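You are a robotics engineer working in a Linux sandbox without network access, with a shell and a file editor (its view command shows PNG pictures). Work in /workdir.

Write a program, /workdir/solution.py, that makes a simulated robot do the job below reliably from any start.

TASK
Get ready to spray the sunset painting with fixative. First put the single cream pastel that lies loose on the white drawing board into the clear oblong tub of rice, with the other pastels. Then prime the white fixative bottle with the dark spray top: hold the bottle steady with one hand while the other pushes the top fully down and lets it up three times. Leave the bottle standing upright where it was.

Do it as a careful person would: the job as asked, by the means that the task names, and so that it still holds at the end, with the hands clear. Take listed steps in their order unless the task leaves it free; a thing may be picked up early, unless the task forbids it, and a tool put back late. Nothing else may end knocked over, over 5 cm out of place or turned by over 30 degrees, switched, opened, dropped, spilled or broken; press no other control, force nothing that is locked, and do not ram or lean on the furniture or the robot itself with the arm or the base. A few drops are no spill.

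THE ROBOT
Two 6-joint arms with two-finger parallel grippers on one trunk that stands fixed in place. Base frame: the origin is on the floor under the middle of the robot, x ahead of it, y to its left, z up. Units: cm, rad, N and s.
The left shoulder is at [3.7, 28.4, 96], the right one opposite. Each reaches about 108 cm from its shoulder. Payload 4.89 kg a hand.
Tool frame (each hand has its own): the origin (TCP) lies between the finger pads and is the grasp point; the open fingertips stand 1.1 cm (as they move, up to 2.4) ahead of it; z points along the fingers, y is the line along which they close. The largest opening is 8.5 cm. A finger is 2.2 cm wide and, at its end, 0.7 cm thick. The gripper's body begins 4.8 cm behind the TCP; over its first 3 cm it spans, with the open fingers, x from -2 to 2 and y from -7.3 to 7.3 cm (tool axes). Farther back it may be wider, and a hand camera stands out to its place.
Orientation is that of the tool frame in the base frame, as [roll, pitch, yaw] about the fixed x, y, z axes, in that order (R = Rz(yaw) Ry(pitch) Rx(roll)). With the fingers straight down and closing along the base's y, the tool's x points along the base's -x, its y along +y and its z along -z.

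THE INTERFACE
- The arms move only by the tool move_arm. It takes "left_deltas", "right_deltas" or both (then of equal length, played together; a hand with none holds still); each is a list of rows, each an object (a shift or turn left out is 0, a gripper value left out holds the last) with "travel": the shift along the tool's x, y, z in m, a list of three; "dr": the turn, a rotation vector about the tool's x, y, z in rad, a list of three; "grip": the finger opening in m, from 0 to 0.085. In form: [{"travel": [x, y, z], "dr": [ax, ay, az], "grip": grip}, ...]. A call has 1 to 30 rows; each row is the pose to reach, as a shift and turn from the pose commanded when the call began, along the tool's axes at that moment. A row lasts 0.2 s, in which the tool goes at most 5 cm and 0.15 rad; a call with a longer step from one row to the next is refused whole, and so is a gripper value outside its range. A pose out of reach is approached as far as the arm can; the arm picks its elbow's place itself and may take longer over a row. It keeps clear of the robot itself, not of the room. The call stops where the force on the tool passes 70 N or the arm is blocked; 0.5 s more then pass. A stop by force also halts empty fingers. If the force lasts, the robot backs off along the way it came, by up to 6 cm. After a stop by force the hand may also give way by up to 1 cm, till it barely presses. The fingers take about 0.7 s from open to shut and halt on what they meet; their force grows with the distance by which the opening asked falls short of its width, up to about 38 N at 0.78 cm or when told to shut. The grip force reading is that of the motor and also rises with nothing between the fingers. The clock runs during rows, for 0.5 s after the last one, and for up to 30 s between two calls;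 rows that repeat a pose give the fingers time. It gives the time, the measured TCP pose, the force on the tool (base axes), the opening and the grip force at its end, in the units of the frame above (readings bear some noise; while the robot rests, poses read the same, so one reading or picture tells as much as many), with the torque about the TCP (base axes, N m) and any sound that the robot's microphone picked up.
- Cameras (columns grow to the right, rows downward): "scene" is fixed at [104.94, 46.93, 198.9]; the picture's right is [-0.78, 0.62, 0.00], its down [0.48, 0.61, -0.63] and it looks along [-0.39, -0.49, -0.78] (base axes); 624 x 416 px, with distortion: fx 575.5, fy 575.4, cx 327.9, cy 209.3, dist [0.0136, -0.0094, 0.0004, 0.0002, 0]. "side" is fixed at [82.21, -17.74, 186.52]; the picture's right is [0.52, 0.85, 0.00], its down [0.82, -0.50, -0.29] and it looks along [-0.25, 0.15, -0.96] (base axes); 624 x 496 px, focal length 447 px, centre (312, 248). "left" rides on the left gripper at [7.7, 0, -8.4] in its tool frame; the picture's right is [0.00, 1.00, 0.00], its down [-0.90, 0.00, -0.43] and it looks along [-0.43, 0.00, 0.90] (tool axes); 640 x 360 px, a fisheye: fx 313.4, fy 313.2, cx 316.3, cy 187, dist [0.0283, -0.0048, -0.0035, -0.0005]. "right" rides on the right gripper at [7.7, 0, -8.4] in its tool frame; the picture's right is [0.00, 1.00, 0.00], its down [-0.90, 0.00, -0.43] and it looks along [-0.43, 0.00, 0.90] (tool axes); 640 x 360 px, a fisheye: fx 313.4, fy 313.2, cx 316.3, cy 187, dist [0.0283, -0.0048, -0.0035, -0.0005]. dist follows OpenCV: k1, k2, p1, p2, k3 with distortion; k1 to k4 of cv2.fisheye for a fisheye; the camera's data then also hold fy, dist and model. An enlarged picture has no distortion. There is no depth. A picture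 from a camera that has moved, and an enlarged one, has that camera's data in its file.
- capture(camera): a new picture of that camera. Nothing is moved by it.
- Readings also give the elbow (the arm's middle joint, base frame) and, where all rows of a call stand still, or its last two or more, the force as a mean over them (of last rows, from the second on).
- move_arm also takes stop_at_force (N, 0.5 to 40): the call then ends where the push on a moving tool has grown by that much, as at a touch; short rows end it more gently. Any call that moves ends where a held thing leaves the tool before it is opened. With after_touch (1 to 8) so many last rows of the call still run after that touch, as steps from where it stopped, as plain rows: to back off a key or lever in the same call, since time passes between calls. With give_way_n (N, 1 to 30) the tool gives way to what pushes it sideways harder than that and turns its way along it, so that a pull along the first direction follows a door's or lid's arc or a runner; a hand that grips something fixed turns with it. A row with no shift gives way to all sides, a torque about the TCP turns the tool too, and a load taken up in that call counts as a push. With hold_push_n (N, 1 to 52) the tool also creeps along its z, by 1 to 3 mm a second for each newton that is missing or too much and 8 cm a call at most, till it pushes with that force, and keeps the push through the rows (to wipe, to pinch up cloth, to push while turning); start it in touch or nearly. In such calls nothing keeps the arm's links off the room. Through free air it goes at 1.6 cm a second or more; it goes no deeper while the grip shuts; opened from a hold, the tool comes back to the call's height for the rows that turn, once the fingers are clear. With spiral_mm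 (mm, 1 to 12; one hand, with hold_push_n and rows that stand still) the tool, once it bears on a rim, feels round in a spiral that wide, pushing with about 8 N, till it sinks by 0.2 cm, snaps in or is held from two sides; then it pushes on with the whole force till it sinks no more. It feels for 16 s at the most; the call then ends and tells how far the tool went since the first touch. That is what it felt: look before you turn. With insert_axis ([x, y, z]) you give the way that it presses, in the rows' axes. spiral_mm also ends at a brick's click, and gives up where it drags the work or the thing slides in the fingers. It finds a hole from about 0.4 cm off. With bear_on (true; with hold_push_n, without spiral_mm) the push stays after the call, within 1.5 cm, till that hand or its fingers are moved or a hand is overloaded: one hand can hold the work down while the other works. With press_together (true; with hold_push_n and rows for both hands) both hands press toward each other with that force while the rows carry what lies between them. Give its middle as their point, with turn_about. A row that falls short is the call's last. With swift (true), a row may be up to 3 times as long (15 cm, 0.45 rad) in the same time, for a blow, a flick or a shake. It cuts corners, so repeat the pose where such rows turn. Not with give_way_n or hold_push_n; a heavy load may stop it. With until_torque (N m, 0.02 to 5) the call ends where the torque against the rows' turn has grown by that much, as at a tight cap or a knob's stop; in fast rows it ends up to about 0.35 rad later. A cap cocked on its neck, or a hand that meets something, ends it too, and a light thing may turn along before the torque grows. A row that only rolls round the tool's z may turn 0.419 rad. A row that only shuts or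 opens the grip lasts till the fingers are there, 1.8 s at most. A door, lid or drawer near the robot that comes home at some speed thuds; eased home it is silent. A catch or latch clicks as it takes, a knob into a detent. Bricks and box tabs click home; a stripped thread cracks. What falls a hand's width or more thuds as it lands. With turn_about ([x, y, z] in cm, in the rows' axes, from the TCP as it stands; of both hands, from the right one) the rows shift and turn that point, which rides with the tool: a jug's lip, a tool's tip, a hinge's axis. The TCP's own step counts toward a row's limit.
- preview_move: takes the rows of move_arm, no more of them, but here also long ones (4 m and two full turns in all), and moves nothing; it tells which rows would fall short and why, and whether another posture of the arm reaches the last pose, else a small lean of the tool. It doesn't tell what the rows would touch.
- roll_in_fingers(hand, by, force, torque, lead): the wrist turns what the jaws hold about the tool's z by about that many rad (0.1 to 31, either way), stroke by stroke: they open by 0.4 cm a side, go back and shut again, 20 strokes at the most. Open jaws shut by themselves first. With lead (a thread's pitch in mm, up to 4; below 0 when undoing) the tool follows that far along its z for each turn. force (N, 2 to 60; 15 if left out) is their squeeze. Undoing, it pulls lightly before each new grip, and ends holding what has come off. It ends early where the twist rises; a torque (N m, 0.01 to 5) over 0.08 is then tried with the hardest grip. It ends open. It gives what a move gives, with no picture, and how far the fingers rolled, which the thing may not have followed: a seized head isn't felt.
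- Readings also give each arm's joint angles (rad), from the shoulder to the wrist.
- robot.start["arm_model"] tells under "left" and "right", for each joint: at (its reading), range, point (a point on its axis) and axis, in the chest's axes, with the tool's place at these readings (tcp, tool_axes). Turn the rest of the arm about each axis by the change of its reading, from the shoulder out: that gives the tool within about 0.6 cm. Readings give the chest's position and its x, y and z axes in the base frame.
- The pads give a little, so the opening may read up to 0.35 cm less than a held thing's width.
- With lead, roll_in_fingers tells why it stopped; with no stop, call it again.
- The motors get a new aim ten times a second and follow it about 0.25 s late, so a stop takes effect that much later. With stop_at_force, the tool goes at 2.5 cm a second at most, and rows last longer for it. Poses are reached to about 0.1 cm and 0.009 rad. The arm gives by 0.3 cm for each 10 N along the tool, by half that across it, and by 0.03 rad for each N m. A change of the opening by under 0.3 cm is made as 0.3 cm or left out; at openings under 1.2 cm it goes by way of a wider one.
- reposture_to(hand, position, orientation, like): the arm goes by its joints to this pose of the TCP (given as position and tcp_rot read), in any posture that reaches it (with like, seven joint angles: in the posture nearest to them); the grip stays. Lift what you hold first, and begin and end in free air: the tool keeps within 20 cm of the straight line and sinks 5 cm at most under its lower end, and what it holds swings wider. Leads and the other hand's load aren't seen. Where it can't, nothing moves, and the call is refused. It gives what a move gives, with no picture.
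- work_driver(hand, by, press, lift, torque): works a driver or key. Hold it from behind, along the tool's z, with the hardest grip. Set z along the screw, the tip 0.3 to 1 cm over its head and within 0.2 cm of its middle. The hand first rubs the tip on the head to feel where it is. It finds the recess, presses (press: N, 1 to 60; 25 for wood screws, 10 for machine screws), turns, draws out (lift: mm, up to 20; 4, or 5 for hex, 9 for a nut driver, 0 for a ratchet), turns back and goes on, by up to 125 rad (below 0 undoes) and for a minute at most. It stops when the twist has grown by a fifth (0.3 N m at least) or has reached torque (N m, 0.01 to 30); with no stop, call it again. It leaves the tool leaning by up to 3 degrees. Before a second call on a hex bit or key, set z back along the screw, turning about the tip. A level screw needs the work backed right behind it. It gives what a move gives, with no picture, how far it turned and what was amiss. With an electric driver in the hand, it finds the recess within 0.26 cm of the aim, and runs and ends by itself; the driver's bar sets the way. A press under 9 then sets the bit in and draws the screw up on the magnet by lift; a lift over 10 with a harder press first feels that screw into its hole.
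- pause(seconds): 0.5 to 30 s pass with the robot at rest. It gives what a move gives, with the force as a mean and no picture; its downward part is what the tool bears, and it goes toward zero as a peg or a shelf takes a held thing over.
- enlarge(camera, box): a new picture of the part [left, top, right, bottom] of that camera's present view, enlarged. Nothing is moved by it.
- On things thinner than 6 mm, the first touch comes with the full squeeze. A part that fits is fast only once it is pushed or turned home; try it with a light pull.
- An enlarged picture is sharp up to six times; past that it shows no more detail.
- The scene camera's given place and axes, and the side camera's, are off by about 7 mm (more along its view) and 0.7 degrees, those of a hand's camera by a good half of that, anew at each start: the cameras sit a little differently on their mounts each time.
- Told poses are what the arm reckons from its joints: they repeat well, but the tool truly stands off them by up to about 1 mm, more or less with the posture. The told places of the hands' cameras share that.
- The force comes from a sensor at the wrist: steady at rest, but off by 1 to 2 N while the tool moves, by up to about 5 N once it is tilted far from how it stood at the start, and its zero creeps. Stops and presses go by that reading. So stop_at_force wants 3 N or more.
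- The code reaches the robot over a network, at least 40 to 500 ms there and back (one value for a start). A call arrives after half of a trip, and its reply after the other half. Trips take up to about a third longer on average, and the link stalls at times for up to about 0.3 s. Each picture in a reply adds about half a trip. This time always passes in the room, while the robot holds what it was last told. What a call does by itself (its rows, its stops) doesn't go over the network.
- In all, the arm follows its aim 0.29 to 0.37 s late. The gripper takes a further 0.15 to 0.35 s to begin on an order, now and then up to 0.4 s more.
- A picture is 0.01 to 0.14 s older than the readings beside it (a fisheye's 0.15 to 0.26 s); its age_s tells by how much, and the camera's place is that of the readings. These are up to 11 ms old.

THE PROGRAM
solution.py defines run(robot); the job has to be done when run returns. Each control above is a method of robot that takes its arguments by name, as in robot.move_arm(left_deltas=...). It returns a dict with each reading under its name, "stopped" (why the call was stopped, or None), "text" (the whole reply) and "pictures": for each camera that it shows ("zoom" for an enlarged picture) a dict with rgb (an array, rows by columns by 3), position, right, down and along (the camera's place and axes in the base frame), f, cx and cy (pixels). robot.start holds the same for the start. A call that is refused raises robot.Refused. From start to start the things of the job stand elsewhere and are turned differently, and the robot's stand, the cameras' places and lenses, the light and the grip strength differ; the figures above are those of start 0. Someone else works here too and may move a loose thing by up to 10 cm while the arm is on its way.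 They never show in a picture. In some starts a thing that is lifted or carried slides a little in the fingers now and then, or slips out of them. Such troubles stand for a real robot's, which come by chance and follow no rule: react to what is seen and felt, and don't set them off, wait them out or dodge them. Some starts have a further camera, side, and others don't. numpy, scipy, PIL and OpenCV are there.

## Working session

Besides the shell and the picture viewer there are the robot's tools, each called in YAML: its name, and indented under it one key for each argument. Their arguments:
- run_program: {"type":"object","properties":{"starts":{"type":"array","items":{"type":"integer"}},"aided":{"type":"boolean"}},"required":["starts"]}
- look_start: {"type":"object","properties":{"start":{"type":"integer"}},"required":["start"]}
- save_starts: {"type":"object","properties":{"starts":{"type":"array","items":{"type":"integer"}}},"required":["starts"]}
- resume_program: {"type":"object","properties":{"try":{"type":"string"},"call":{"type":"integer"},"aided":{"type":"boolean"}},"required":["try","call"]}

Start 0 reads:
t: 0.0
left_position: [52.14, 20.61, 121.08]
left_tcp_rot: [-3.142, 0.0, -3.141]
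left_contact_force: [0.0, 0.0, 0.0]
left_moment: [0.0, 0.0, 0.0]
left_grip_width: 8.51
left_grip_force: 0.1
left_joint angles: [0.168, 0.01, 0.0, 1.388, 1.398, 1.571, 0.168]
left_elbow: [6.29, 41.19, 138.48]
right_position: [42.81, -20.48, 127.61]
right_tcp_rot: [3.138, -0.002, -3.142]
right_contact_force: [0.0, 0.0, 0.0]
right_moment: [0.0, 0.0, 0.0]
right_grip_width: 8.51
right_grip_force: 0.1
right_joint angles: [0.208, -0.148, 0.0, 1.36, 1.211, 1.567, 0.208]
right_elbow: [-0.19, -42.61, 138.0]
chest position: [0.0, 0.01, 95.98]
chest axes: [[1.0, 0.0002, 0.0], [-0.0002, 1.0, 0.0], [0.0, 0.0, 1.0]]
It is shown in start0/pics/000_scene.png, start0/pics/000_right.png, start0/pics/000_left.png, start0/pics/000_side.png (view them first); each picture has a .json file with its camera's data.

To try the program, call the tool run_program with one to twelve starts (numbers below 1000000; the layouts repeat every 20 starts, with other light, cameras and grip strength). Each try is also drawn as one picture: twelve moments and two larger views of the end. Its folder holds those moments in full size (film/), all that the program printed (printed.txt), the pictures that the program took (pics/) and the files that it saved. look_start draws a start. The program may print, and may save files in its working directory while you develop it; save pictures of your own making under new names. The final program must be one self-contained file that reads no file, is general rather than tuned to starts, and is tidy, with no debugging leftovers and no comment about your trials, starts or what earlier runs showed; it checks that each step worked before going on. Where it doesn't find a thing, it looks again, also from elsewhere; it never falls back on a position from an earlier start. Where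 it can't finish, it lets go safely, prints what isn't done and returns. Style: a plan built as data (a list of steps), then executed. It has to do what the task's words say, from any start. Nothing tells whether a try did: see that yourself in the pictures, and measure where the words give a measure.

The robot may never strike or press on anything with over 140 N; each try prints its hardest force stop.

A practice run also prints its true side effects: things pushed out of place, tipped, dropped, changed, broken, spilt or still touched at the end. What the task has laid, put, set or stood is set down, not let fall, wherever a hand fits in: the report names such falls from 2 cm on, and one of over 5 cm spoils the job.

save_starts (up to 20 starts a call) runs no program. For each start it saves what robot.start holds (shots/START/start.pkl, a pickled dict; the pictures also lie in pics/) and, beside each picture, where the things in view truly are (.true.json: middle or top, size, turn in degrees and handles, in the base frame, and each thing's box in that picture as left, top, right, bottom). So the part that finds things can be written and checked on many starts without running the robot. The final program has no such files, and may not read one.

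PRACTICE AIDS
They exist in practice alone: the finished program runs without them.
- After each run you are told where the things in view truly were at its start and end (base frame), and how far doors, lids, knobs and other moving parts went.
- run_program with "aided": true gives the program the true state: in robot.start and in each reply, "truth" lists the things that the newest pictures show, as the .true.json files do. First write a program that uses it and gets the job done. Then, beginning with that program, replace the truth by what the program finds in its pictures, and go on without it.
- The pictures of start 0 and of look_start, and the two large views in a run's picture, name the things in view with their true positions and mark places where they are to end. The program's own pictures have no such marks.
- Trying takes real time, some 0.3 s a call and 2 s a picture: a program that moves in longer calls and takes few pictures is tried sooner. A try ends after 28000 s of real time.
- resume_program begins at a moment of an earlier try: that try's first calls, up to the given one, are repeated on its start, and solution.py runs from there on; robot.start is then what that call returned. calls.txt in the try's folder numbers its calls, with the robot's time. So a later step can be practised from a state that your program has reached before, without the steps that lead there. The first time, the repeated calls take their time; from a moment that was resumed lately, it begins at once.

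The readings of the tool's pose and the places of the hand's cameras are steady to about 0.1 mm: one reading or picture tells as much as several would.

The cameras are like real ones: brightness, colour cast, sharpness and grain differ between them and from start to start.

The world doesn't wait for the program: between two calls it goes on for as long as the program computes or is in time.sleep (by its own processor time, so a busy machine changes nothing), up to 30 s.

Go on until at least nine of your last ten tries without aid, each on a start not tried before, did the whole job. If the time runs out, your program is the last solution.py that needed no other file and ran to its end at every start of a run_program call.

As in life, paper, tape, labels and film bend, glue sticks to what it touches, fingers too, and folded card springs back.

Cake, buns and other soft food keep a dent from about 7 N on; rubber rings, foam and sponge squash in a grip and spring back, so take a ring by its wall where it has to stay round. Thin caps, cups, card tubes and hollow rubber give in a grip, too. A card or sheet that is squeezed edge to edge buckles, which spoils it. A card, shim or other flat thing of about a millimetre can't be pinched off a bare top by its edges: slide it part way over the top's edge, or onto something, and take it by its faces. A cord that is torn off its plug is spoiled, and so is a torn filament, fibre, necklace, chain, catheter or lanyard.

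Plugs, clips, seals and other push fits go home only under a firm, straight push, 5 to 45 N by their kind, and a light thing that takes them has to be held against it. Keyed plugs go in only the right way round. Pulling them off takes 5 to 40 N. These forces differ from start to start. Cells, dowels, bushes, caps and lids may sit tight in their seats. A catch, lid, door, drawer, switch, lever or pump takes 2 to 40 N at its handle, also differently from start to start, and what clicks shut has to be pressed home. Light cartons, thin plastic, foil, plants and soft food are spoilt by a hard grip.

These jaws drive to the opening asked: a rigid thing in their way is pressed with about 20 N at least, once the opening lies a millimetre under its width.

```bash
cd /workdir; ls -laR . | head -50; cat start0/pics/*.json; nproc; free -g; python3 -V
```

```text
.:
total 16
drwxr-xr-x  4 agent agent 4096 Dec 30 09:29 .
drwxr-xr-x 22 root  root  4096 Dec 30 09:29 ..
drwxr-xr-x  2 agent agent 4096 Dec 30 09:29 pics
drwxr-xr-x  3 agent agent 4096 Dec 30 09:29 start0

./pics:
total 8
drwxr-xr-x 2 agent agent 4096 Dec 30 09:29 .
drwxr-xr-x 4 agent agent 4096 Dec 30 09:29 ..

./start0:
total 12
drwxr-xr-x 3 agent agent 4096 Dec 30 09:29 .
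drwxr-xr-x 4 agent agent 4096 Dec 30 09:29 ..
drwxr-xr-x 2 agent agent 4096 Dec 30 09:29 pics

./start0/pics:
total 1460
drwxr-xr-x 2 agent agent   4096 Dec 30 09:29 .
drwxr-xr-x 3 agent agent   4096 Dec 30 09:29 ..
-rw-r--r-- 1 agent agent    266 Jan  1  1970 000_left.json
-rw-r--r-- 1 agent agent 289882 Jan  1  1970 000_left.png
-rw-r--r-- 1 agent agent    272 Jan  1  1970 000_right.json
-rw-r--r-- 1 agent agent 295220 Jan  1  1970 000_right.png
-rw-r--r-- 1 agent agent    274 Jan  1  1970 000_scene.json
-rw-r--r-- 1 agent agent 368047 Jan  1  1970 000_scene.png
-rw-r--r-- 1 agent agent    194 Jan  1  1970 000_side.json
-rw-r--r-- 1 agent agent 508499 Jan  1  1970 000_side.png
{"position": [44.53, 20.56, 129.54], "right": [-0.0003, 1.0, 0.0005], "down": [0.9033, 0.0, 0.429], "along": [0.429, 0.0006, -0.9033], "f": 313.4, "cx": 316.3, "cy": 187.0, "fy": 313.2, "dist": [0.0283, -0.0048, -0.0035, -0.0005], "model": "fisheye", "age_s": 0.234}{"position": [35.09, -20.57, 136.01], "right": [-0.0002, 1.0, 0.0032], "down": [0.9038, -0.0011, 0.4279], "along": [0.4279, 0.003, -0.9038], "f": 313.4, "cx": 316.3, "cy": 187.0, "fy": 313.2, "dist": [0.0283, -0.0048, -0.0035, -0.0005], "model": "fisheye", "age_s": 0.245}{"position": [104.94, 46.93, 198.9], "right": [-0.7833, 0.6217, 0.0], "down": [0.4823, 0.6077, -0.6309], "along": [-0.3922, -0.4942, -0.7758], "f": 575.5, "cx": 327.9, "cy": 209.3, "fy": 575.4, "dist": [0.0136, -0.0094, 0.0004, 0.0002, 0], "model": "radial", "age_s": 0.035}{"position": [82.21, -17.74, 186.52], "right": [0.5192, 0.8546, 0.0], "down": [0.8167, -0.4962, -0.2946], "along": [-0.2518, 0.153, -0.9556], "f": 447.3, "cx": 312.0, "cy": 248.0, "age_s": 0.03}2
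               total        used        free      shared  buff/cache   available
Mem:               3           0           3           0           0           3
Swap:              0           0           0
Python 3.13.15
```

View /workdir/start0/pics/000_scene.png

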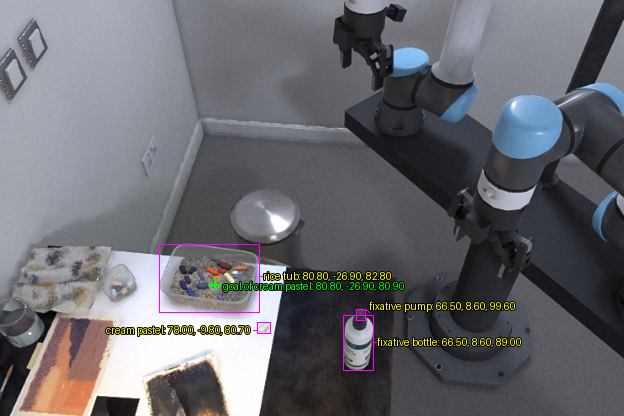

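View /workdir/start0/pics/000_right.png

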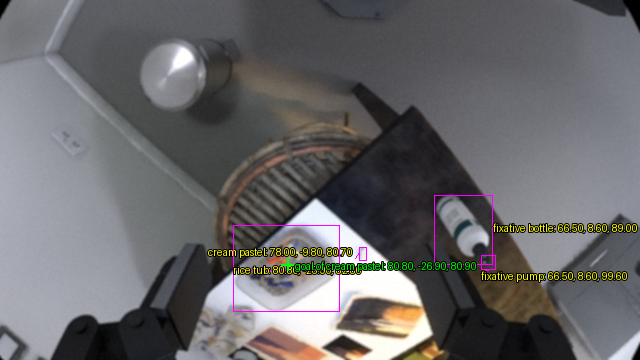

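View /workdir/start0/pics/000_left.png

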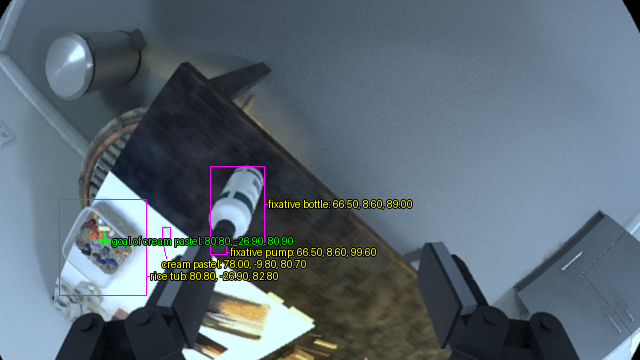

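View /workdir/start0/pics/000_side.png

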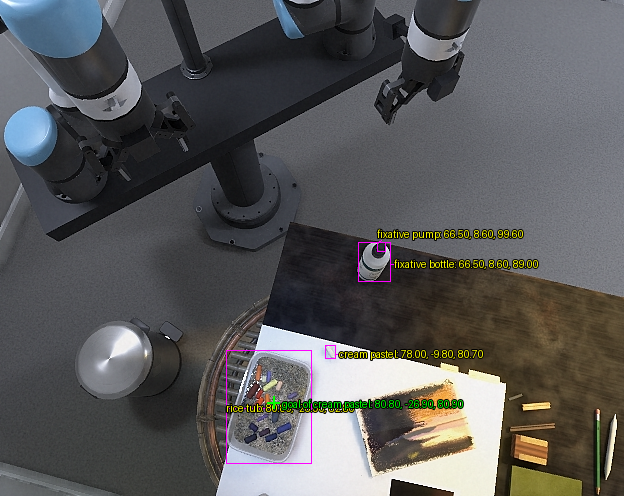

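save_starts:
  starts: [0,1,2,3,4,5,6,7,8,9,10,11,12,13,14,15,16,17,18,19]

```text
shots/0: start.pkl, pics/000_scene.true.json, pics/000_right.true.json, pics/000_left.true.json, pics/000_side.true.json
shots/1: start.pkl, pics/000_scene.true.json, pics/000_right.true.json, pics/000_left.true.json, pics/000_side.true.json
shots/2: start.pkl, pics/000_scene.true.json, pics/000_right.true.json, pics/000_left.true.json, pics/000_side.true.json
shots/3: start.pkl, pics/000_scene.true.json, pics/000_right.true.json, pics/000_left.true.json, pics/000_side.true.json
shots/4: start.pkl, pics/000_scene.true.json, pics/000_right.true.json, pics/000_left.true.json, pics/000_side.true.json
shots/5: start.pkl, pics/000_scene.true.json, pics/000_right.true.json, pics/000_left.true.json, pics/000_side.true.json
shots/6: start.pkl, pics/000_scene.true.json, pics/000_right.true.json, pics/000_left.true.json, pics/000_side.true.json
shots/7: start.pkl, pics/000_scene.true.json, pics/000_right.true.json, pics/000_left.true.json, pics/000_side.true.json
shots/8: start.pkl, pics/000_scene.true.json, pics/000_right.true.json, pics/000_left.true.json, pics/000_side.true.json
shots/9: start.pkl, pics/000_scene.true.json, pics/000_right.true.json, pics/000_left.true.json, pics/000_side.true.json
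shots/10: start.pkl, pics/000_scene.true.json, pics/000_right.true.json, pics/000_left.true.json, pics/000_side.true.json
shots/11: start.pkl, pics/000_scene.true.json, pics/000_right.true.json, pics/000_left.true.json, pics/000_side.true.json
shots/12: start.pkl, pics/000_scene.true.json, pics/000_right.true.json, pics/000_left.true.json, pics/000_side.true.json
shots/13: start.pkl, pics/000_scene.true.json, pics/000_right.true.json, pics/000_left.true.json, pics/000_side.true.json
shots/14: start.pkl, pics/000_scene.true.json, pics/000_right.true.json, pics/000_left.true.json, pics/000_side.true.json
shots/15: start.pkl, pics/000_scene.true.json, pics/000_right.true.json, pics/000_left.true.json, pics/000_side.true.json
shots/16: start.pkl, pics/000_scene.true.json, pics/000_right.true.json, pics/000_left.true.json, pics/000_side.true.json
shots/17: start.pkl, pics/000_scene.true.json, pics/000_right.true.json, pics/000_left.true.json, pics/000_side.true.json
shots/18: start.pkl, pics/000_scene.true.json, pics/000_right.true.json, pics/000_left.true.json, pics/000_side.true.json
shots/19: start.pkl, pics/000_scene.true.json, pics/000_right.true.json, pics/000_left.true.json, pics/000_side.true.json
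```

```bash
cd /workdir; ls shots/0 shots/0/pics; cat shots/0/pics/*.true.json; python3 -c "
import pickle
d=pickle.load(open('shots/0/start.pkl','rb'))
for k,v in d.items():
    if k=='pictures':
        for c,p in v.items(): print(c,{a:(b if a!='rgb' else b.shape) for a,b in p.items()})
    else: print(k,':',v)
"
```

```text
shots/0:
pics
start.pkl

shots/0/pics:
000_left.json
000_left.png
000_left.true.json
000_right.json
000_right.png
000_right.true.json
000_scene.json
000_scene.png
000_scene.true.json
000_side.json
000_side.png
000_side.true.json
{"time_s": 0.0, "things": [{"name": "cream pastel", "centre": [78.0, -9.8, 80.7], "size": [3.1, 1.2, 1.1], "yaw": 0.0, "tilt": 0, "foot_top_z": [80.2, 81.2], "box": [162, 227, 170, 240]}, {"name": "rice tub", "centre": [80.8, -26.9, 82.8], "size": [21.1, 14.6, 5.3], "yaw": -48.0, "tilt": 0, "foot_top_z": [80.2, 85.4], "box": [59, 199, 146, 295]}, {"name": "fixative bottle", "centre": [66.5, 8.6, 89.0], "size": [5.6, 5.6, 18.1], "yaw": 87.0, "tilt": 0, "foot_top_z": [80.0, 98.1], "box": [210, 166, 264, 245]}, {"name": "fixative pump", "centre": [66.5, 8.6, 99.6], "handles": [[66.5, 8.6, 100.3]], "moves": "slides", "axis": [0.0, 0.0, -1.0], "now": -0.0, "shut_open": [0.0, 0.6], "box": [210, 237, 226, 254]}]}{"time_s": 0.0, "things": [{"name": "cream pastel", "centre": [78.0, -9.8, 80.7], "size": [3.1, 1.2, 1.1], "yaw": 0.0, "tilt": 0, "foot_top_z": [80.2, 81.2], "box": [359, 247, 366, 260]}, {"name": "rice tub", "centre": [80.8, -26.9, 82.8], "size": [21.1, 14.6, 5.3], "yaw": -48.0, "tilt": 0, "foot_top_z": [80.2, 85.4], "box": [233, 225, 339, 311]}, {"name": "fixative bottle", "centre": [66.5, 8.6, 89.0], "size": [5.6, 5.6, 18.1], "yaw": 87.0, "tilt": 0, "foot_top_z": [80.0, 98.1], "box": [434, 195, 492, 264]}, {"name": "fixative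 pump", "centre": [66.5, 8.6, 99.6], "handles": [[66.5, 8.6, 100.3]], "moves": "slides", "axis": [0.0, 0.0, -1.0], "now": -0.0, "shut_open": [0.0, 0.6], "box": [481, 255, 495, 269]}]}{"time_s": 0.0, "things": [{"name": "cream pastel", "centre": [78.0, -9.8, 80.7], "size": [3.1, 1.2, 1.1], "yaw": 0.0, "tilt": 0, "foot_top_z": [80.2, 81.2], "box": [257, 322, 270, 333]}, {"name": "rice tub", "centre": [80.8, -26.9, 82.8], "size": [21.1, 14.6, 5.3], "yaw": -48.0, "tilt": 0, "foot_top_z": [80.2, 85.4], "box": [159, 244, 259, 312]}, {"name": "fixative bottle", "centre": [66.5, 8.6, 89.0], "size": [5.6, 5.6, 18.1], "yaw": 87.0, "tilt": 0, "foot_top_z": [80.0, 98.1], "box": [343, 315, 373, 370]}, {"name": "fixative pump", "centre": [66.5, 8.6, 99.6], "handles": [[66.5, 8.6, 100.3]], "moves": "slides", "axis": [0.0, 0.0, -1.0], "now": -0.0, "shut_open": [0.0, 0.6], "box": [356, 309, 365, 320]}]}{"time_s": 0.0, "things": [{"name": "cream pastel", "centre": [78.0, -9.8, 80.7], "size": [3.1, 1.2, 1.1], "yaw": 0.0, "tilt": 0, "foot_top_z": [80.2, 81.2], "box": [325, 345, 335, 358]}, {"name": "rice tub", "centre": [80.8, -26.9, 82.8], "size": [21.1, 14.6, 5.3], "yaw": -48.0, "tilt": 0, "foot_top_z": [80.2, 85.4], "box": [226, 350, 311, 463]}, {"name": "fixative bottle", "centre": [66.5, 8.6, 89.0], "size": [5.6, 5.6, 18.1], "yaw": 87.0, "tilt": 0, "foot_top_z": [80.0, 98.1], "box": [358, 242, 390, 281]}, {"name": "fixative pump", "centre": [66.5, 8.6, 99.6], "handles": [[66.5, 8.6, 100.3]], "moves": "slides", "axis": [0.0, 0.0, -1.0], "now": -0.0, "shut_open": [0.0, 0.6], "box": [377, 242, 385, 251]}]}stopped : None
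text : t: 0.0
left_position: [52.14, 20.61, 121.08]
left_tcp_rot: [-3.142, 0.0, -3.141]
left_contact_force: [0.0, 0.0, 0.0]
left_moment: [0.0, 0.0, 0.0]
left_grip_width: 8.51
left_grip_force: 0.1
left_joint angles: [0.168, 0.01, 0.0, 1.388, 1.398, 1.571, 0.168]
left_elbow: [6.29, 41.19, 138.48]
right_position: [42.81, -20.48, 127.61]
right_tcp_rot: [3.138, -0.002, -3.142]
right_contact_force: [0.0, 0.0, 0.0]
right_moment: [0.0, 0.0, 0.0]
right_grip_width: 8.51
right_grip_force: 0.1
right_joint angles: [0.208, -0.148, 0.0, 1.36, 1.211, 1.567, 0.208]
right_elbow: [-0.19, -42.61, 138.0]
chest position: [0.0, 0.01, 95.98]
chest axes: [[1.0, 0.0002, 0.0], [-0.0002, 1.0, 0.0], [0.0, 0.0, 1.0]]
t : 0.0
left_position : [52.14, 20.61, 121.08]
left_tcp_rot : [-3.142, 0.0, -3.141]
left_contact_force : [0.0, 0.0, 0.0]
left_moment : [0.0, 0.0, 0.0]
left_grip_width : 8.51
left_grip_force : 0.1
left_joint angles : [0.168, 0.01, 0.0, 1.388, 1.398, 1.571, 0.168]
left_elbow : [6.29, 41.19, 138.48]
right_position : [42.81, -20.48, 127.61]
right_tcp_rot : [3.138, -0.002, -3.142]
right_contact_force : [0.0, 0.0, 0.0]
right_moment : [0.0, 0.0, 0.0]
right_grip_width : 8.51
right_grip_force : 0.1
right_joint angles : [0.208, -0.148, 0.0, 1.36, 1.211, 1.567, 0.208]
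right_elbow : [-0.19, -42.61, 138.0]
chest position : [0.0, 0.01, 95.98]
chest axes : [[1.0, 0.0002, 0.0], [-0.0002, 1.0, 0.0], [0.0, 0.0, 1.0]]
scene {'position': array([104.94,  46.93, 198.9 ]), 'right': array([-0.7833,  0.6217,  0.    ]), 'down': array([ 0.4823,  0.6077, -0.6309]), 'along': array([-0.3922, -0.4942, -0.7758]), 'f': 575.5, 'cx': 327.9, 'cy': 209.3, 'fy': 575.4, 'dist': array([ 0.0136, -0.0094,  0.0004,  0.0002,  0.    ]), 'model': 'radial', 'age_s': 0.035, 'rgb': (416, 624, 3)}
right {'position': array([ 35.09, -20.57, 136.01]), 'right': array([-2.0e-04,  1.0e+00,  3.2e-03]), 'down': array([ 0.9038, -0.0011,  0.4279]), 'along': array([ 0.4279,  0.003 , -0.9038]), 'f': 313.4, 'cx': 316.3, 'cy': 187.0, 'fy': 313.2, 'dist': array([ 0.0283, -0.0048, -0.0035, -0.0005]), 'model': 'fisheye', 'age_s': 0.245, 'rgb': (360, 640, 3)}
left {'position': array([ 44.53,  20.56, 129.54]), 'right': array([-3.e-04,  1.e+00,  5.e-04]), 'down': array([0.9033, 0.    , 0.429 ]), 'along': array([ 4.290e-01,  6.000e-04, -9.033e-01]), 'f': 313.4, 'cx': 316.3, 'cy': 187.0, 'fy': 313.2, 'dist': array([ 0.0283, -0.0048, -0.0035, -0.0005]), 'model': 'fisheye', 'age_s': 0.234, 'rgb': (360, 640, 3)}
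side {'position': array([ 82.21, -17.74, 186.52]), 'right': array([0.5192, 0.8546, 0.    ]), 'down': array([ 0.8167, -0.4962, -0.2946]), 'along': array([-0.2518,  0.153 , -0.9556]), 'f': 447.3, 'cx': 312.0, 'cy': 248.0, 'age_s': 0.03, 'rgb': (496, 624, 3)}
arm_model : {'left': {'at': [0.16755, 0.01065, 0.0, 1.38666, 1.39731, 1.57097, 0.16773], 'range': [[-2.96706, 2.96706], [-1.65806, 1.95477], [0.0, 0.0], [0.03491, 2.86234], [-1.15192, 4.76475], [-2.96706, 2.96706], [-3.05433, 3.05433]], 'point': [[6.0, 42.0, 0.0], [3.7, 28.39, 0.0], [3.7, 28.39, 0.0], [6.33, 41.23, 42.5], [44.4, 34.79, 49.26], [42.28, 22.27, 49.26], [52.14, 20.61, 39.26]], 'axis': [[0.0, 0.0, -1.0], [0.1668, 0.986, 0.0], [0.0, 0.0, 0.0], [0.1668, 0.986, 0.0], [-0.1668, -0.986, 0.0], [0.986, -0.1668, -0.0001], [0.0, -0.0002, 1.0]], 'slides': [False, False, False, False, False, False, False], 'tcp': [52.14, 20.61, 25.06], 'tool_axes': [[-1.0, -0.0002, 0.0], [-0.0002, 1.0, 0.0002], [0.0, 0.0002, -1.0]]}, 'right': {'at': [0.20735, -0.14748, 0.0, 1.35944, 1.21143, 1.568, 0.20735], 'range': [[-2.96706, 2.96706], [-1.65806, 1.95477], [0.0, 0.0], [0.03491, 2.86234], [-1.15192, 4.76475], [-2.96706, 2.96706], [-3.05433, 3.05433]], 'point': [[6.0, -42.0, 0.0], [3.16, -28.5, 0.0], [3.16, -28.5, 0.0], [-0.26, -42.6, 42.04], [35.66, -35.05, 55.81], [33.05, -22.62, 55.81], [42.82, -20.53, 45.8]], 'axis': [[0.0, 0.0, 1.0], [-0.2059, 0.9786, 0.0], [0.0, 0.0, 0.0], [-0.2059, 0.9786, 0.0], [0.2059, -0.9786, 0.0], [-0.9786, -0.2059, 0.0004], [-0.001, 0.0027, -1.0]], 'slides': [False, False, False, False, False, False, False], 'tcp': [42.81, -20.49, 31.6], 'tool_axes': [[-1.0, 0.0, 0.001], [0.0, 1.0, 0.0027], [-0.001, 0.0027, -1.0]]}}
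```

```bash
cd /workdir; cat > tab.py <<'E'
import pickle,json,glob,numpy as np,sys
for s in map(int,sys.argv[1:]):
    d=pickle.load(open(f'shots/{s}/start.pkl','rb'))
    T={}
    vis={}
    for f in glob.glob(f'shots/{s}/pics/*.true.json'):
        c=f.split('_')[-1].split('.')[0]
        for t in json.load(open(f))['things']:
            T[t['name']]=t; vis.setdefault(t['name'],[]).append(c)
    print(s,'L',d['left_position'],'R',d['right_position'],'chest',d['chest position'],list(d['pictures']), {c:(p['rgb'].shape[:2],p['f'],p.get('model')) for c,p in d['pictures'].items()})
    print('   scene',d['pictures']['scene']['position'], d['pictures'].get('side',{}).get('position'))
    for n,t in T.items(): print('    ',n,t['centre'],t.get('size'),t.get('yaw'),t.get('foot_top_z'),t.get('handles',''),t.get('shut_open',''),sorted(vis[n]))
E
python3 tab.py $(seq 0 19)
```

```text
0 L [52.14, 20.61, 121.08] R [42.81, -20.48, 127.61] chest [0.0, 0.01, 95.98] ['scene', 'right', 'left', 'side'] {'scene': ((416, 624), 575.5, 'radial'), 'right': ((360, 640), 313.4, 'fisheye'), 'left': ((360, 640), 313.4, 'fisheye'), 'side': ((496, 624), 447.3, None)}
   scene [104.94  46.93 198.9 ] [ 82.21 -17.74 186.52]
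     cream pastel [78.0, -9.8, 80.7] [3.1, 1.2, 1.1] 0.0 [80.2, 81.2]   ['left', 'right', 'scene', 'side']
     rice tub [80.8, -26.9, 82.8] [21.1, 14.6, 5.3] -48.0 [80.2, 85.4]   ['left', 'right', 'scene', 'side']
     fixative bottle [66.5, 8.6, 89.0] [5.6, 5.6, 18.1] 87.0 [80.0, 98.1]   ['left', 'right', 'scene', 'side']
     fixative pump [66.5, 8.6, 99.6] None None None [[66.5, 8.6, 100.3]] [0.0, 0.6] ['left', 'right', 'scene', 'side']
1 L [36.8, 12.33, 127.58] R [53.44, -28.85, 120.15] chest [-0.0, -0.01, 96.0] ['scene', 'right', 'left', 'side'] {'scene': ((416, 624), 575.5, 'radial'), 'right': ((360, 640), 313.4, 'fisheye'), 'left': ((360, 640), 313.4, 'fisheye'), 'side': ((496, 624), 422.6, None)}
   scene [ 72.05  61.11 155.11] [ 78.09 -26.89 189.46]
     cream pastel [71.9, -18.6, 80.7] [3.1, 1.2, 1.1] -96.0 [80.2, 81.2]   ['left', 'right', 'scene', 'side']
     rice tub [82.5, -27.8, 82.8] [21.1, 14.6, 5.3] -41.0 [80.2, 85.4]   ['left', 'right', 'scene', 'side']
     fixative bottle [70.1, 13.1, 89.0] [5.6, 5.6, 18.1] -139.0 [80.0, 98.1]   ['left', 'right', 'scene', 'side']
     fixative pump [70.1, 13.1, 99.6] None None None [[70.1, 13.1, 100.3]] [0.0, 0.6] ['left', 'right', 'scene', 'side']
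     terracotta pastel [75.2, -27.9, 81.1] [3.6, 1.1, 1.0] -31.0 [80.6, 81.6]   ['left', 'right', 'scene', 'side']
2 L [47.81, 29.25, 125.37] R [37.93, -8.07, 122.3] chest [0.01, 0.01, 95.99] ['scene', 'right', 'left', 'side'] {'scene': ((416, 624), 523.5, 'radial'), 'right': ((360, 640), 313.4, 'fisheye'), 'left': ((360, 640), 313.4, 'fisheye'), 'side': ((496, 624), 525.7, None)}
   scene [ 99.52  75.72 150.26] [ 96.57  10.66 190.36]
     cream pastel [78.8, -0.2, 80.7] [3.1, 1.2, 1.1] 160.0 [80.2, 81.2]   ['left', 'right', 'scene', 'side']
     rice tub [85.3, -18.5, 82.8] [21.1, 14.6, 5.3] -146.0 [80.2, 85.4]   ['left', 'right', 'scene', 'side']
     fixative bottle [91.1, 27.2, 89.0] [5.6, 5.6, 18.1] 64.0 [80.0, 98.1]   ['left', 'right', 'scene', 'side']
     fixative pump [91.1, 27.2, 99.6] None None None [[91.1, 27.2, 100.3]] [0.0, 0.6] ['left', 'right', 'scene', 'side']
3 L [46.82, 30.82, 123.6] R [45.29, -14.0, 123.75] chest [-0.02, -0.0, 96.0] ['scene', 'right', 'left', 'side'] {'scene': ((416, 624), 423.5, 'radial'), 'right': ((360, 640), 313.4, 'fisheye'), 'left': ((360, 640), 313.4, 'fisheye'), 'side': ((496, 624), 470.5, None)}
   scene [116.09  59.47 164.66] [ 77.12   2.57 195.34]
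     cream pastel [65.6, -10.1, 80.7] [3.1, 1.2, 1.1] 68.0 [80.2, 81.2]   ['left', 'right', 'scene', 'side']
     rice tub [81.5, -18.2, 82.8] [21.1, 14.6, 5.3] 36.0 [80.2, 85.4]   ['left', 'right', 'scene', 'side']
     fixative bottle [89.3, 38.5, 89.0] [5.6, 5.6, 18.1] 55.0 [80.0, 98.1]   ['left', 'right', 'scene', 'side']
     fixative pump [89.3, 38.5, 99.6] None None None [[89.3, 38.5, 100.3]] [0.0, 0.6] ['left', 'right', 'scene', 'side']
4 L [50.64, 24.15, 122.62] R [43.55, -18.76, 122.56] chest [0.0, -0.01, 96.0] ['scene', 'right', 'left', 'side'] {'scene': ((416, 624), 575.5, 'radial'), 'right': ((360, 640), 313.4, 'fisheye'), 'left': ((360, 640), 313.4, 'fisheye'), 'side': ((496, 624), 681.4, None)}
   scene [149.07  55.7  175.38] [ 74.72  -1.25 191.98]
     cream pastel [71.2, -15.8, 80.7] [3.1, 1.2, 1.1] 127.0 [80.2, 81.2]   ['left', 'right', 'scene', 'side']
     rice tub [81.5, -25.9, 82.8] [21.1, 14.6, 5.3] 50.0 [80.2, 85.4]   ['left', 'right', 'scene', 'side']
     fixative bottle [80.5, 20.0, 89.0] [5.6, 5.6, 18.1] -93.0 [80.0, 98.1]   ['left', 'right', 'scene', 'side']
     fixative pump [80.5, 20.0, 99.6] None None None [[80.5, 20.0, 100.3]] [0.0, 0.6] ['left', 'right', 'scene', 'side']
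5 L [49.31, 26.62, 125.02] R [43.58, -18.77, 126.33] chest [-0.0, -0.01, 96.02] ['scene', 'right', 'left', 'side'] {'scene': ((416, 624), 442.2, 'radial'), 'right': ((360, 640), 313.4, 'fisheye'), 'left': ((360, 640), 313.4, 'fisheye'), 'side': ((496, 624), 505.7, None)}
   scene [114.77  40.11 163.9 ] [ 73.21  -5.03 189.38]
     cream pastel [66.8, -11.8, 80.7] [3.1, 1.2, 1.1] 3.0 [80.2, 81.2]   ['left', 'right', 'scene', 'side']
     rice tub [80.7, -17.5, 82.8] [21.1, 14.6, 5.3] 39.0 [80.2, 85.4]   ['left', 'right', 'scene', 'side']
     fixative bottle [80.0, 28.5, 89.0] [5.6, 5.6, 18.1] 76.0 [80.0, 98.1]   ['left', 'right', 'scene', 'side']
     fixative pump [80.0, 28.5, 99.6] None None None [[80.0, 28.5, 100.3]] [0.0, 0.6] ['left', 'right', 'scene', 'side']
6 L [51.53, 22.08, 121.1] R [43.04, -19.93, 127.31] chest [0.02, -0.02, 96.0] ['scene', 'right', 'left', 'side'] {'scene': ((416, 624), 522.9, 'radial'), 'right': ((360, 640), 313.4, 'fisheye'), 'left': ((360, 640), 313.4, 'fisheye'), 'side': ((496, 624), 449.6, None)}
   scene [108.95  43.82 152.49] [ 78.56 -31.43 184.18]
     cream pastel [71.6, -10.5, 80.7] [3.1, 1.2, 1.1] 69.0 [80.2, 81.2]   ['left', 'right', 'scene', 'side']
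     rice tub [83.3, -22.1, 82.8] [21.1, 14.6, 5.3] 131.0 [80.2, 85.4]   ['left', 'right', 'scene', 'side']
     fixative bottle [77.0, 8.4, 89.0] [5.6, 5.6, 18.1] 84.0 [80.0, 98.1]   ['left', 'right', 'scene', 'side']
     fixative pump [77.0, 8.4, 99.6] None None None [[77.0, 8.4, 100.3]] [0.0, 0.6] ['left', 'right', 'scene', 'side']
7 L [49.04, 27.13, 119.23] R [36.58, -12.72, 125.76] chest [0.01, 0.01, 96.01] ['scene', 'right', 'left', 'side'] {'scene': ((416, 624), 404.4, 'radial'), 'right': ((360, 640), 313.4, 'fisheye'), 'left': ((360, 640), 313.4, 'fisheye'), 'side': ((496, 624), 454.1, None)}
   scene [ 78.7   70.3  162.55] [ 61.59  19.09 192.59]
     cream pastel [77.9, -5.6, 80.7] [3.1, 1.2, 1.1] 67.0 [80.2, 81.2]   ['left', 'right', 'scene', 'side']
     rice tub [82.4, -24.4, 82.8] [21.1, 14.6, 5.3] -133.0 [80.2, 85.4]   ['left', 'right', 'scene', 'side']
     fixative bottle [81.5, 36.4, 89.0] [5.6, 5.6, 18.1] 91.0 [80.0, 98.1]   ['left', 'right', 'scene', 'side']
     fixative pump [81.5, 36.4, 99.6] None None None [[81.5, 36.4, 100.3]] [0.0, 0.6] ['left', 'right', 'scene', 'side']
8 L [44.27, 17.01, 123.73] R [35.03, -16.69, 129.36] chest [-0.01, 0.0, 96.0] ['scene', 'right', 'left', 'side'] {'scene': ((416, 624), 427.2, 'radial'), 'right': ((360, 640), 313.4, 'fisheye'), 'left': ((360, 640), 313.4, 'fisheye'), 'side': ((496, 624), 503.2, None)}
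   scene [110.32  17.53 167.7 ] [ 54.37 -38.06 183.8 ]
     cream pastel [84.5, -9.2, 80.7] [3.1, 1.2, 1.1] 140.0 [80.2, 81.2]   ['left', 'right', 'scene', 'side']
     rice tub [79.8, -22.4, 82.8] [21.1, 14.6, 5.3] -67.0 [80.2, 85.4]   ['left', 'right', 'scene', 'side']
     fixative bottle [67.5, 12.8, 89.0] [5.6, 5.6, 18.1] 26.0 [80.0, 98.1]   ['left', 'right', 'scene', 'side']
     fixative pump [67.5, 12.8, 99.6] None None None [[67.5, 12.8, 100.3]] [0.0, 0.6] ['left', 'right', 'scene', 'side']
9 L [42.78, 20.61, 126.49] R [49.63, -25.95, 123.52] chest [-0.02, 0.0, 96.0] ['scene', 'right', 'left', 'side'] {'scene': ((416, 624), 501.9, 'radial'), 'right': ((360, 640), 313.4, 'fisheye'), 'left': ((360, 640), 313.4, 'fisheye'), 'side': ((496, 624), 681.4, None)}
   scene [ 94.9   39.37 170.25] [ 55.44  -9.97 189.9 ]
     cream pastel [78.4, -7.8, 80.7] [3.1, 1.2, 1.1] -50.0 [80.2, 81.2]   ['left', 'right', 'scene', 'side']
     rice tub [89.3, -18.0, 82.8] [21.1, 14.6, 5.3] -147.0 [80.2, 85.4]   ['left', 'right', 'scene', 'side']
     fixative bottle [74.4, 12.6, 89.0] [5.6, 5.6, 18.1] -103.0 [80.0, 98.1]   ['left', 'right', 'scene', 'side']
     fixative pump [74.4, 12.6, 99.6] None None None [[74.4, 12.6, 100.3]] [0.0, 0.6] ['left', 'right', 'scene', 'side']
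10 L [45.78, 32.33, 119.86] R [38.22, -7.02, 123.52] chest [-0.01, 0.0, 96.0] ['scene', 'right', 'left', 'side'] {'scene': ((416, 624), 463.9, 'radial'), 'right': ((360, 640), 313.4, 'fisheye'), 'left': ((360, 640), 313.4, 'fisheye'), 'side': ((496, 624), 681.4, None)}
   scene [121.36  47.22 165.93] [106.92   5.62 223.71]
     cream pastel [73.0, -8.6, 80.7] [3.1, 1.2, 1.1] -105.0 [80.2, 81.2]   ['left', 'right', 'scene', 'side']
     rice tub [86.6, -14.4, 82.8] [21.1, 14.6, 5.3] -153.0 [80.2, 85.4]   ['left', 'right', 'scene', 'side']
     fixative bottle [85.1, 34.4, 89.0] [5.6, 5.6, 18.1] 53.0 [80.0, 98.1]   ['left', 'right', 'scene', 'side']
     fixative pump [85.1, 34.4, 99.6] None None None [[85.1, 34.4, 100.3]] [0.0, 0.6] ['left', 'right', 'scene', 'side']
11 L [50.04, 25.34, 121.01] R [35.34, -15.96, 129.42] chest [0.0, -0.0, 96.01] ['scene', 'right', 'left', 'side'] {'scene': ((416, 624), 448.0, 'radial'), 'right': ((360, 640), 313.4, 'fisheye'), 'left': ((360, 640), 313.4, 'fisheye'), 'side': ((496, 624), 484.5, None)}
   scene [ 84.33  45.07 164.47] [ 85.26 -18.36 183.53]
     cream pastel [74.2, -10.4, 80.7] [3.1, 1.2, 1.1] -99.0 [80.2, 81.2]   ['left', 'right', 'scene', 'side']
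     rice tub [80.9, -21.8, 82.8] [21.1, 14.6, 5.3] -136.0 [80.2, 85.4]   ['left', 'right', 'scene', 'side']
     fixative bottle [68.4, 14.9, 89.0] [5.6, 5.6, 18.1] -62.0 [80.0, 98.1]   ['left', 'right', 'scene', 'side']
     fixative pump [68.4, 14.9, 99.6] None None None [[68.4, 14.9, 100.3]] [0.0, 0.6] ['left', 'right', 'scene', 'side']
12 L [35.82, 15.05, 128.1] R [49.58, -26.13, 121.31] chest [-0.01, -0.01, 95.99] ['scene', 'right', 'left', 'side'] {'scene': ((416, 624), 549.5, 'radial'), 'right': ((360, 640), 313.4, 'fisheye'), 'left': ((360, 640), 313.4, 'fisheye'), 'side': ((496, 624), 498.1, None)}
   scene [114.53  36.29 161.26] [ 86.95  -9.1  188.77]
     cream pastel [72.4, -7.3, 80.7] [3.1, 1.2, 1.1] -96.0 [80.2, 81.2]   ['left', 'right', 'scene', 'side']
     rice tub [85.8, -21.5, 82.8] [21.1, 14.6, 5.3] -147.0 [80.2, 85.4]   ['left', 'right', 'scene', 'side']
     fixative bottle [72.2, 14.7, 89.0] [5.6, 5.6, 18.1] -96.0 [80.0, 98.1]   ['left', 'right', 'scene', 'side']
     fixative pump [72.2, 14.7, 99.6] None None None [[72.2, 14.7, 100.3]] [0.0, 0.6] ['left', 'right', 'scene', 'side']
13 L [47.27, 30.13, 123.55] R [37.6, -9.3, 126.36] chest [0.01, -0.02, 96.01] ['scene', 'right', 'left', 'side'] {'scene': ((416, 624), 450.4, 'radial'), 'right': ((360, 640), 313.4, 'fisheye'), 'left': ((360, 640), 313.4, 'fisheye'), 'side': ((496, 624), 450.1, None)}
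   scene [ 93.24  66.48 160.94] [ 73.27   8.68 193.63]
     cream pastel [80.5, -7.2, 80.7] [3.1, 1.2, 1.1] -58.0 [80.2, 81.2]   ['left', 'right', 'scene', 'side']
     rice tub [88.5, -20.3, 82.8] [21.1, 14.6, 5.3] -47.0 [80.2, 85.4]   ['left', 'right', 'scene', 'side']
     fixative bottle [83.7, 27.9, 89.0] [5.6, 5.6, 18.1] -169.0 [80.0, 98.1]   ['left', 'right', 'scene', 'side']
     fixative pump [83.7, 27.9, 99.6] None None None [[83.7, 27.9, 100.3]] [0.0, 0.6] ['left', 'right', 'scene', 'side']
14 L [56.87, 33.19, 119.61] R [46.1, -11.15, 119.57] chest [-0.01, 0.0, 96.02] ['scene', 'right', 'left', 'side'] {'scene': ((416, 624), 489.4, 'radial'), 'right': ((360, 640), 313.4, 'fisheye'), 'left': ((360, 640), 313.4, 'fisheye'), 'side': ((496, 624), 491.7, None)}
   scene [119.25  68.69 151.6 ] [ 92.35 -12.7  188.89]
     cream pastel [77.8, -3.5, 80.7] [3.1, 1.2, 1.1] 14.0 [80.2, 81.2]   ['left', 'right', 'scene', 'side']
     rice tub [85.7, -14.5, 82.8] [21.1, 14.6, 5.3] -147.0 [80.2, 85.4]   ['left', 'right', 'scene', 'side']
     fixative bottle [94.3, 34.4, 89.0] [5.6, 5.6, 18.1] -92.0 [80.0, 98.1]   ['left', 'right', 'scene', 'side']
     fixative pump [94.3, 34.4, 99.6] None None None [[94.3, 34.4, 100.3]] [0.0, 0.6] ['left', 'right', 'scene', 'side']
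15 L [41.18, 23.57, 128.88] R [51.19, -22.72, 121.46] chest [0.02, 0.0, 96.0] ['scene', 'right', 'left', 'side'] {'scene': ((416, 624), 553.0, 'radial'), 'right': ((360, 640), 313.4, 'fisheye'), 'left': ((360, 640), 313.4, 'fisheye'), 'side': ((496, 624), 453.2, None)}
   scene [138.29  17.24 164.48] [ 81.69  -5.95 194.67]
     cream pastel [75.4, -11.8, 80.7] [3.1, 1.2, 1.1] -118.0 [80.2, 81.2]   ['left', 'right', 'scene', 'side']
     rice tub [83.4, -22.8, 82.8] [21.1, 14.6, 5.3] 40.0 [80.2, 85.4]   ['left', 'right', 'scene', 'side']
     fixative bottle [86.4, 29.4, 89.0] [5.6, 5.6, 18.1] 0.0 [80.0, 98.1]   ['left', 'right', 'scene', 'side']
     fixative pump [86.4, 29.4, 99.6] None None None [[86.4, 29.4, 100.3]] [0.0, 0.6] ['left', 'right', 'scene', 'side']
16 L [50.25, 24.85, 121.11] R [52.35, -20.0, 120.02] chest [-0.01, -0.01, 96.0] ['scene', 'right', 'left', 'side'] {'scene': ((416, 624), 545.8, 'radial'), 'right': ((360, 640), 313.4, 'fisheye'), 'left': ((360, 640), 313.4, 'fisheye'), 'side': ((496, 624), 448.0, None)}
   scene [138.59 -11.38 170.38] [ 87.66  38.18 189.11]
     cream pastel [70.4, -15.5, 80.7] [3.1, 1.2, 1.1] -120.0 [80.2, 81.2]   ['left', 'right', 'scene', 'side']
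     rice tub [84.3, -24.4, 82.8] [21.1, 14.6, 5.3] -139.0 [80.2, 85.4]   ['left', 'right', 'scene', 'side']
     fixative bottle [92.1, 36.9, 89.0] [5.6, 5.6, 18.1] 125.0 [80.0, 98.1]   ['left', 'right', 'scene', 'side']
     fixative pump [92.1, 36.9, 99.6] None None None [[92.1, 36.9, 100.3]] [0.0, 0.6] ['left', 'right', 'scene', 'side']
17 L [44.6, 16.14, 122.62] R [45.24, -14.27, 123.06] chest [-0.01, -0.0, 95.99] ['scene', 'right', 'left', 'side'] {'scene': ((416, 624), 558.1, 'radial'), 'right': ((360, 640), 313.4, 'fisheye'), 'left': ((360, 640), 313.4, 'fisheye'), 'side': ((496, 624), 563.7, None)}
   scene [ 98.43  52.08 160.22] [ 92.1   -8.03 186.88]
     cream pastel [75.0, -10.8, 80.7] [3.1, 1.2, 1.1] -115.0 [80.2, 81.2]   ['left', 'right', 'scene', 'side']
     rice tub [85.7, -21.5, 82.8] [21.1, 14.6, 5.3] -147.0 [80.2, 85.4]   ['left', 'right', 'scene', 'side']
     fixative bottle [67.1, 19.6, 89.0] [5.6, 5.6, 18.1] 74.0 [80.0, 98.1]   ['left', 'right', 'scene', 'side']
     fixative pump [67.1, 19.6, 99.6] None None None [[67.1, 19.6, 100.3]] [0.0, 0.6] ['left', 'right', 'scene', 'side']
18 L [41.84, 22.34, 128.65] R [38.28, -6.2, 121.25] chest [-0.01, -0.01, 96.0] ['scene', 'right', 'left', 'side'] {'scene': ((416, 624), 542.0, 'radial'), 'right': ((360, 640), 313.4, 'fisheye'), 'left': ((360, 640), 313.4, 'fisheye'), 'side': ((496, 624), 450.6, None)}
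   scene [127.44  50.52 152.87] [ 75.15   9.81 192.09]
     cream pastel [71.1, -11.0, 80.7] [3.1, 1.2, 1.1] 31.0 [80.2, 81.2]   ['left', 'right', 'scene', 'side']
     rice tub [89.3, -10.9, 82.8] [21.1, 14.6, 5.3] -147.0 [80.2, 85.4]   ['left', 'right', 'scene', 'side']
     fixative bottle [77.1, 39.0, 89.0] [5.6, 5.6, 18.1] 50.0 [80.0, 98.1]   ['left', 'right', 'scene', 'side']
     fixative pump [77.1, 39.0, 99.6] None None None [[77.1, 39.0, 100.3]] [0.0, 0.6] ['left', 'right', 'scene', 'side']
19 L [44.97, 33.49, 119.72] R [46.39, -9.94, 118.7] chest [0.0, 0.01, 95.99] ['scene', 'right', 'left', 'side'] {'scene': ((416, 624), 458.5, 'radial'), 'right': ((360, 640), 313.4, 'fisheye'), 'left': ((360, 640), 313.4, 'fisheye'), 'side': ((496, 624), 431.0, None)}
   scene [ 73.95  62.54 172.6 ] [ 82.3  -26.13 187.5 ]
     cream pastel [65.2, -10.0, 80.7] [3.1, 1.2, 1.1] -91.0 [80.2, 81.2]   ['left', 'right', 'scene', 'side']
     rice tub [82.2, -18.0, 82.8] [21.1, 14.6, 5.3] -147.0 [80.2, 85.4]   ['left', 'right', 'scene', 'side']
     fixative bottle [75.0, 36.1, 89.0] [5.6, 5.6, 18.1] 79.0 [80.0, 98.1]   ['left', 'right', 'scene', 'side']
     fixative pump [75.0, 36.1, 99.6] None None None [[75.0, 36.1, 100.3]] [0.0, 0.6] ['left', 'right', 'scene', 'side']
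```

```bash
cd /workdir; mkdir -p v; cat > mont.py <<'E'
import pickle,numpy as np,cv2,sys
def mont(ims,cols,w,h):
    out=[]
    for im,lab in ims:
        s=min(w/im.shape[1],h/im.shape[0])
        r=cv2.resize(im,None,fx=s,fy=s,interpolation=cv2.INTER_AREA if s<1 else cv2.INTER_CUBIC)
        c=np.zeros((h,w,3),np.uint8); c[:min(h,r.shape[0]),:min(w,r.shape[1])]=r[:h,:w]
        cv2.putText(c,lab,(4,16),0,0.55,(255,255,0),2); out.append(c)
    while len(out)%cols: out.append(np.zeros((h,w,3),np.uint8))
    return np.vstack([np.hstack(out[i:i+cols]) for i in range(0,len(out),cols)])
def save(n,im): cv2.imwrite(n,im[:,:,::-1])
if __name__=='__main__':
    D=[pickle.load(open(f'shots/{s}/start.pkl','rb')) for s in range(20)]
    for c in ['scene','left','right','side']:
        save(f'v/all_{c}.png',mont([(d['pictures'][c]['rgb'],str(i)) for i,d in enumerate(D) if c in d['pictures']],4,480,320 if c in('scene','side') else 270))
E
python3 mont.py
```

```text
(no output)
```

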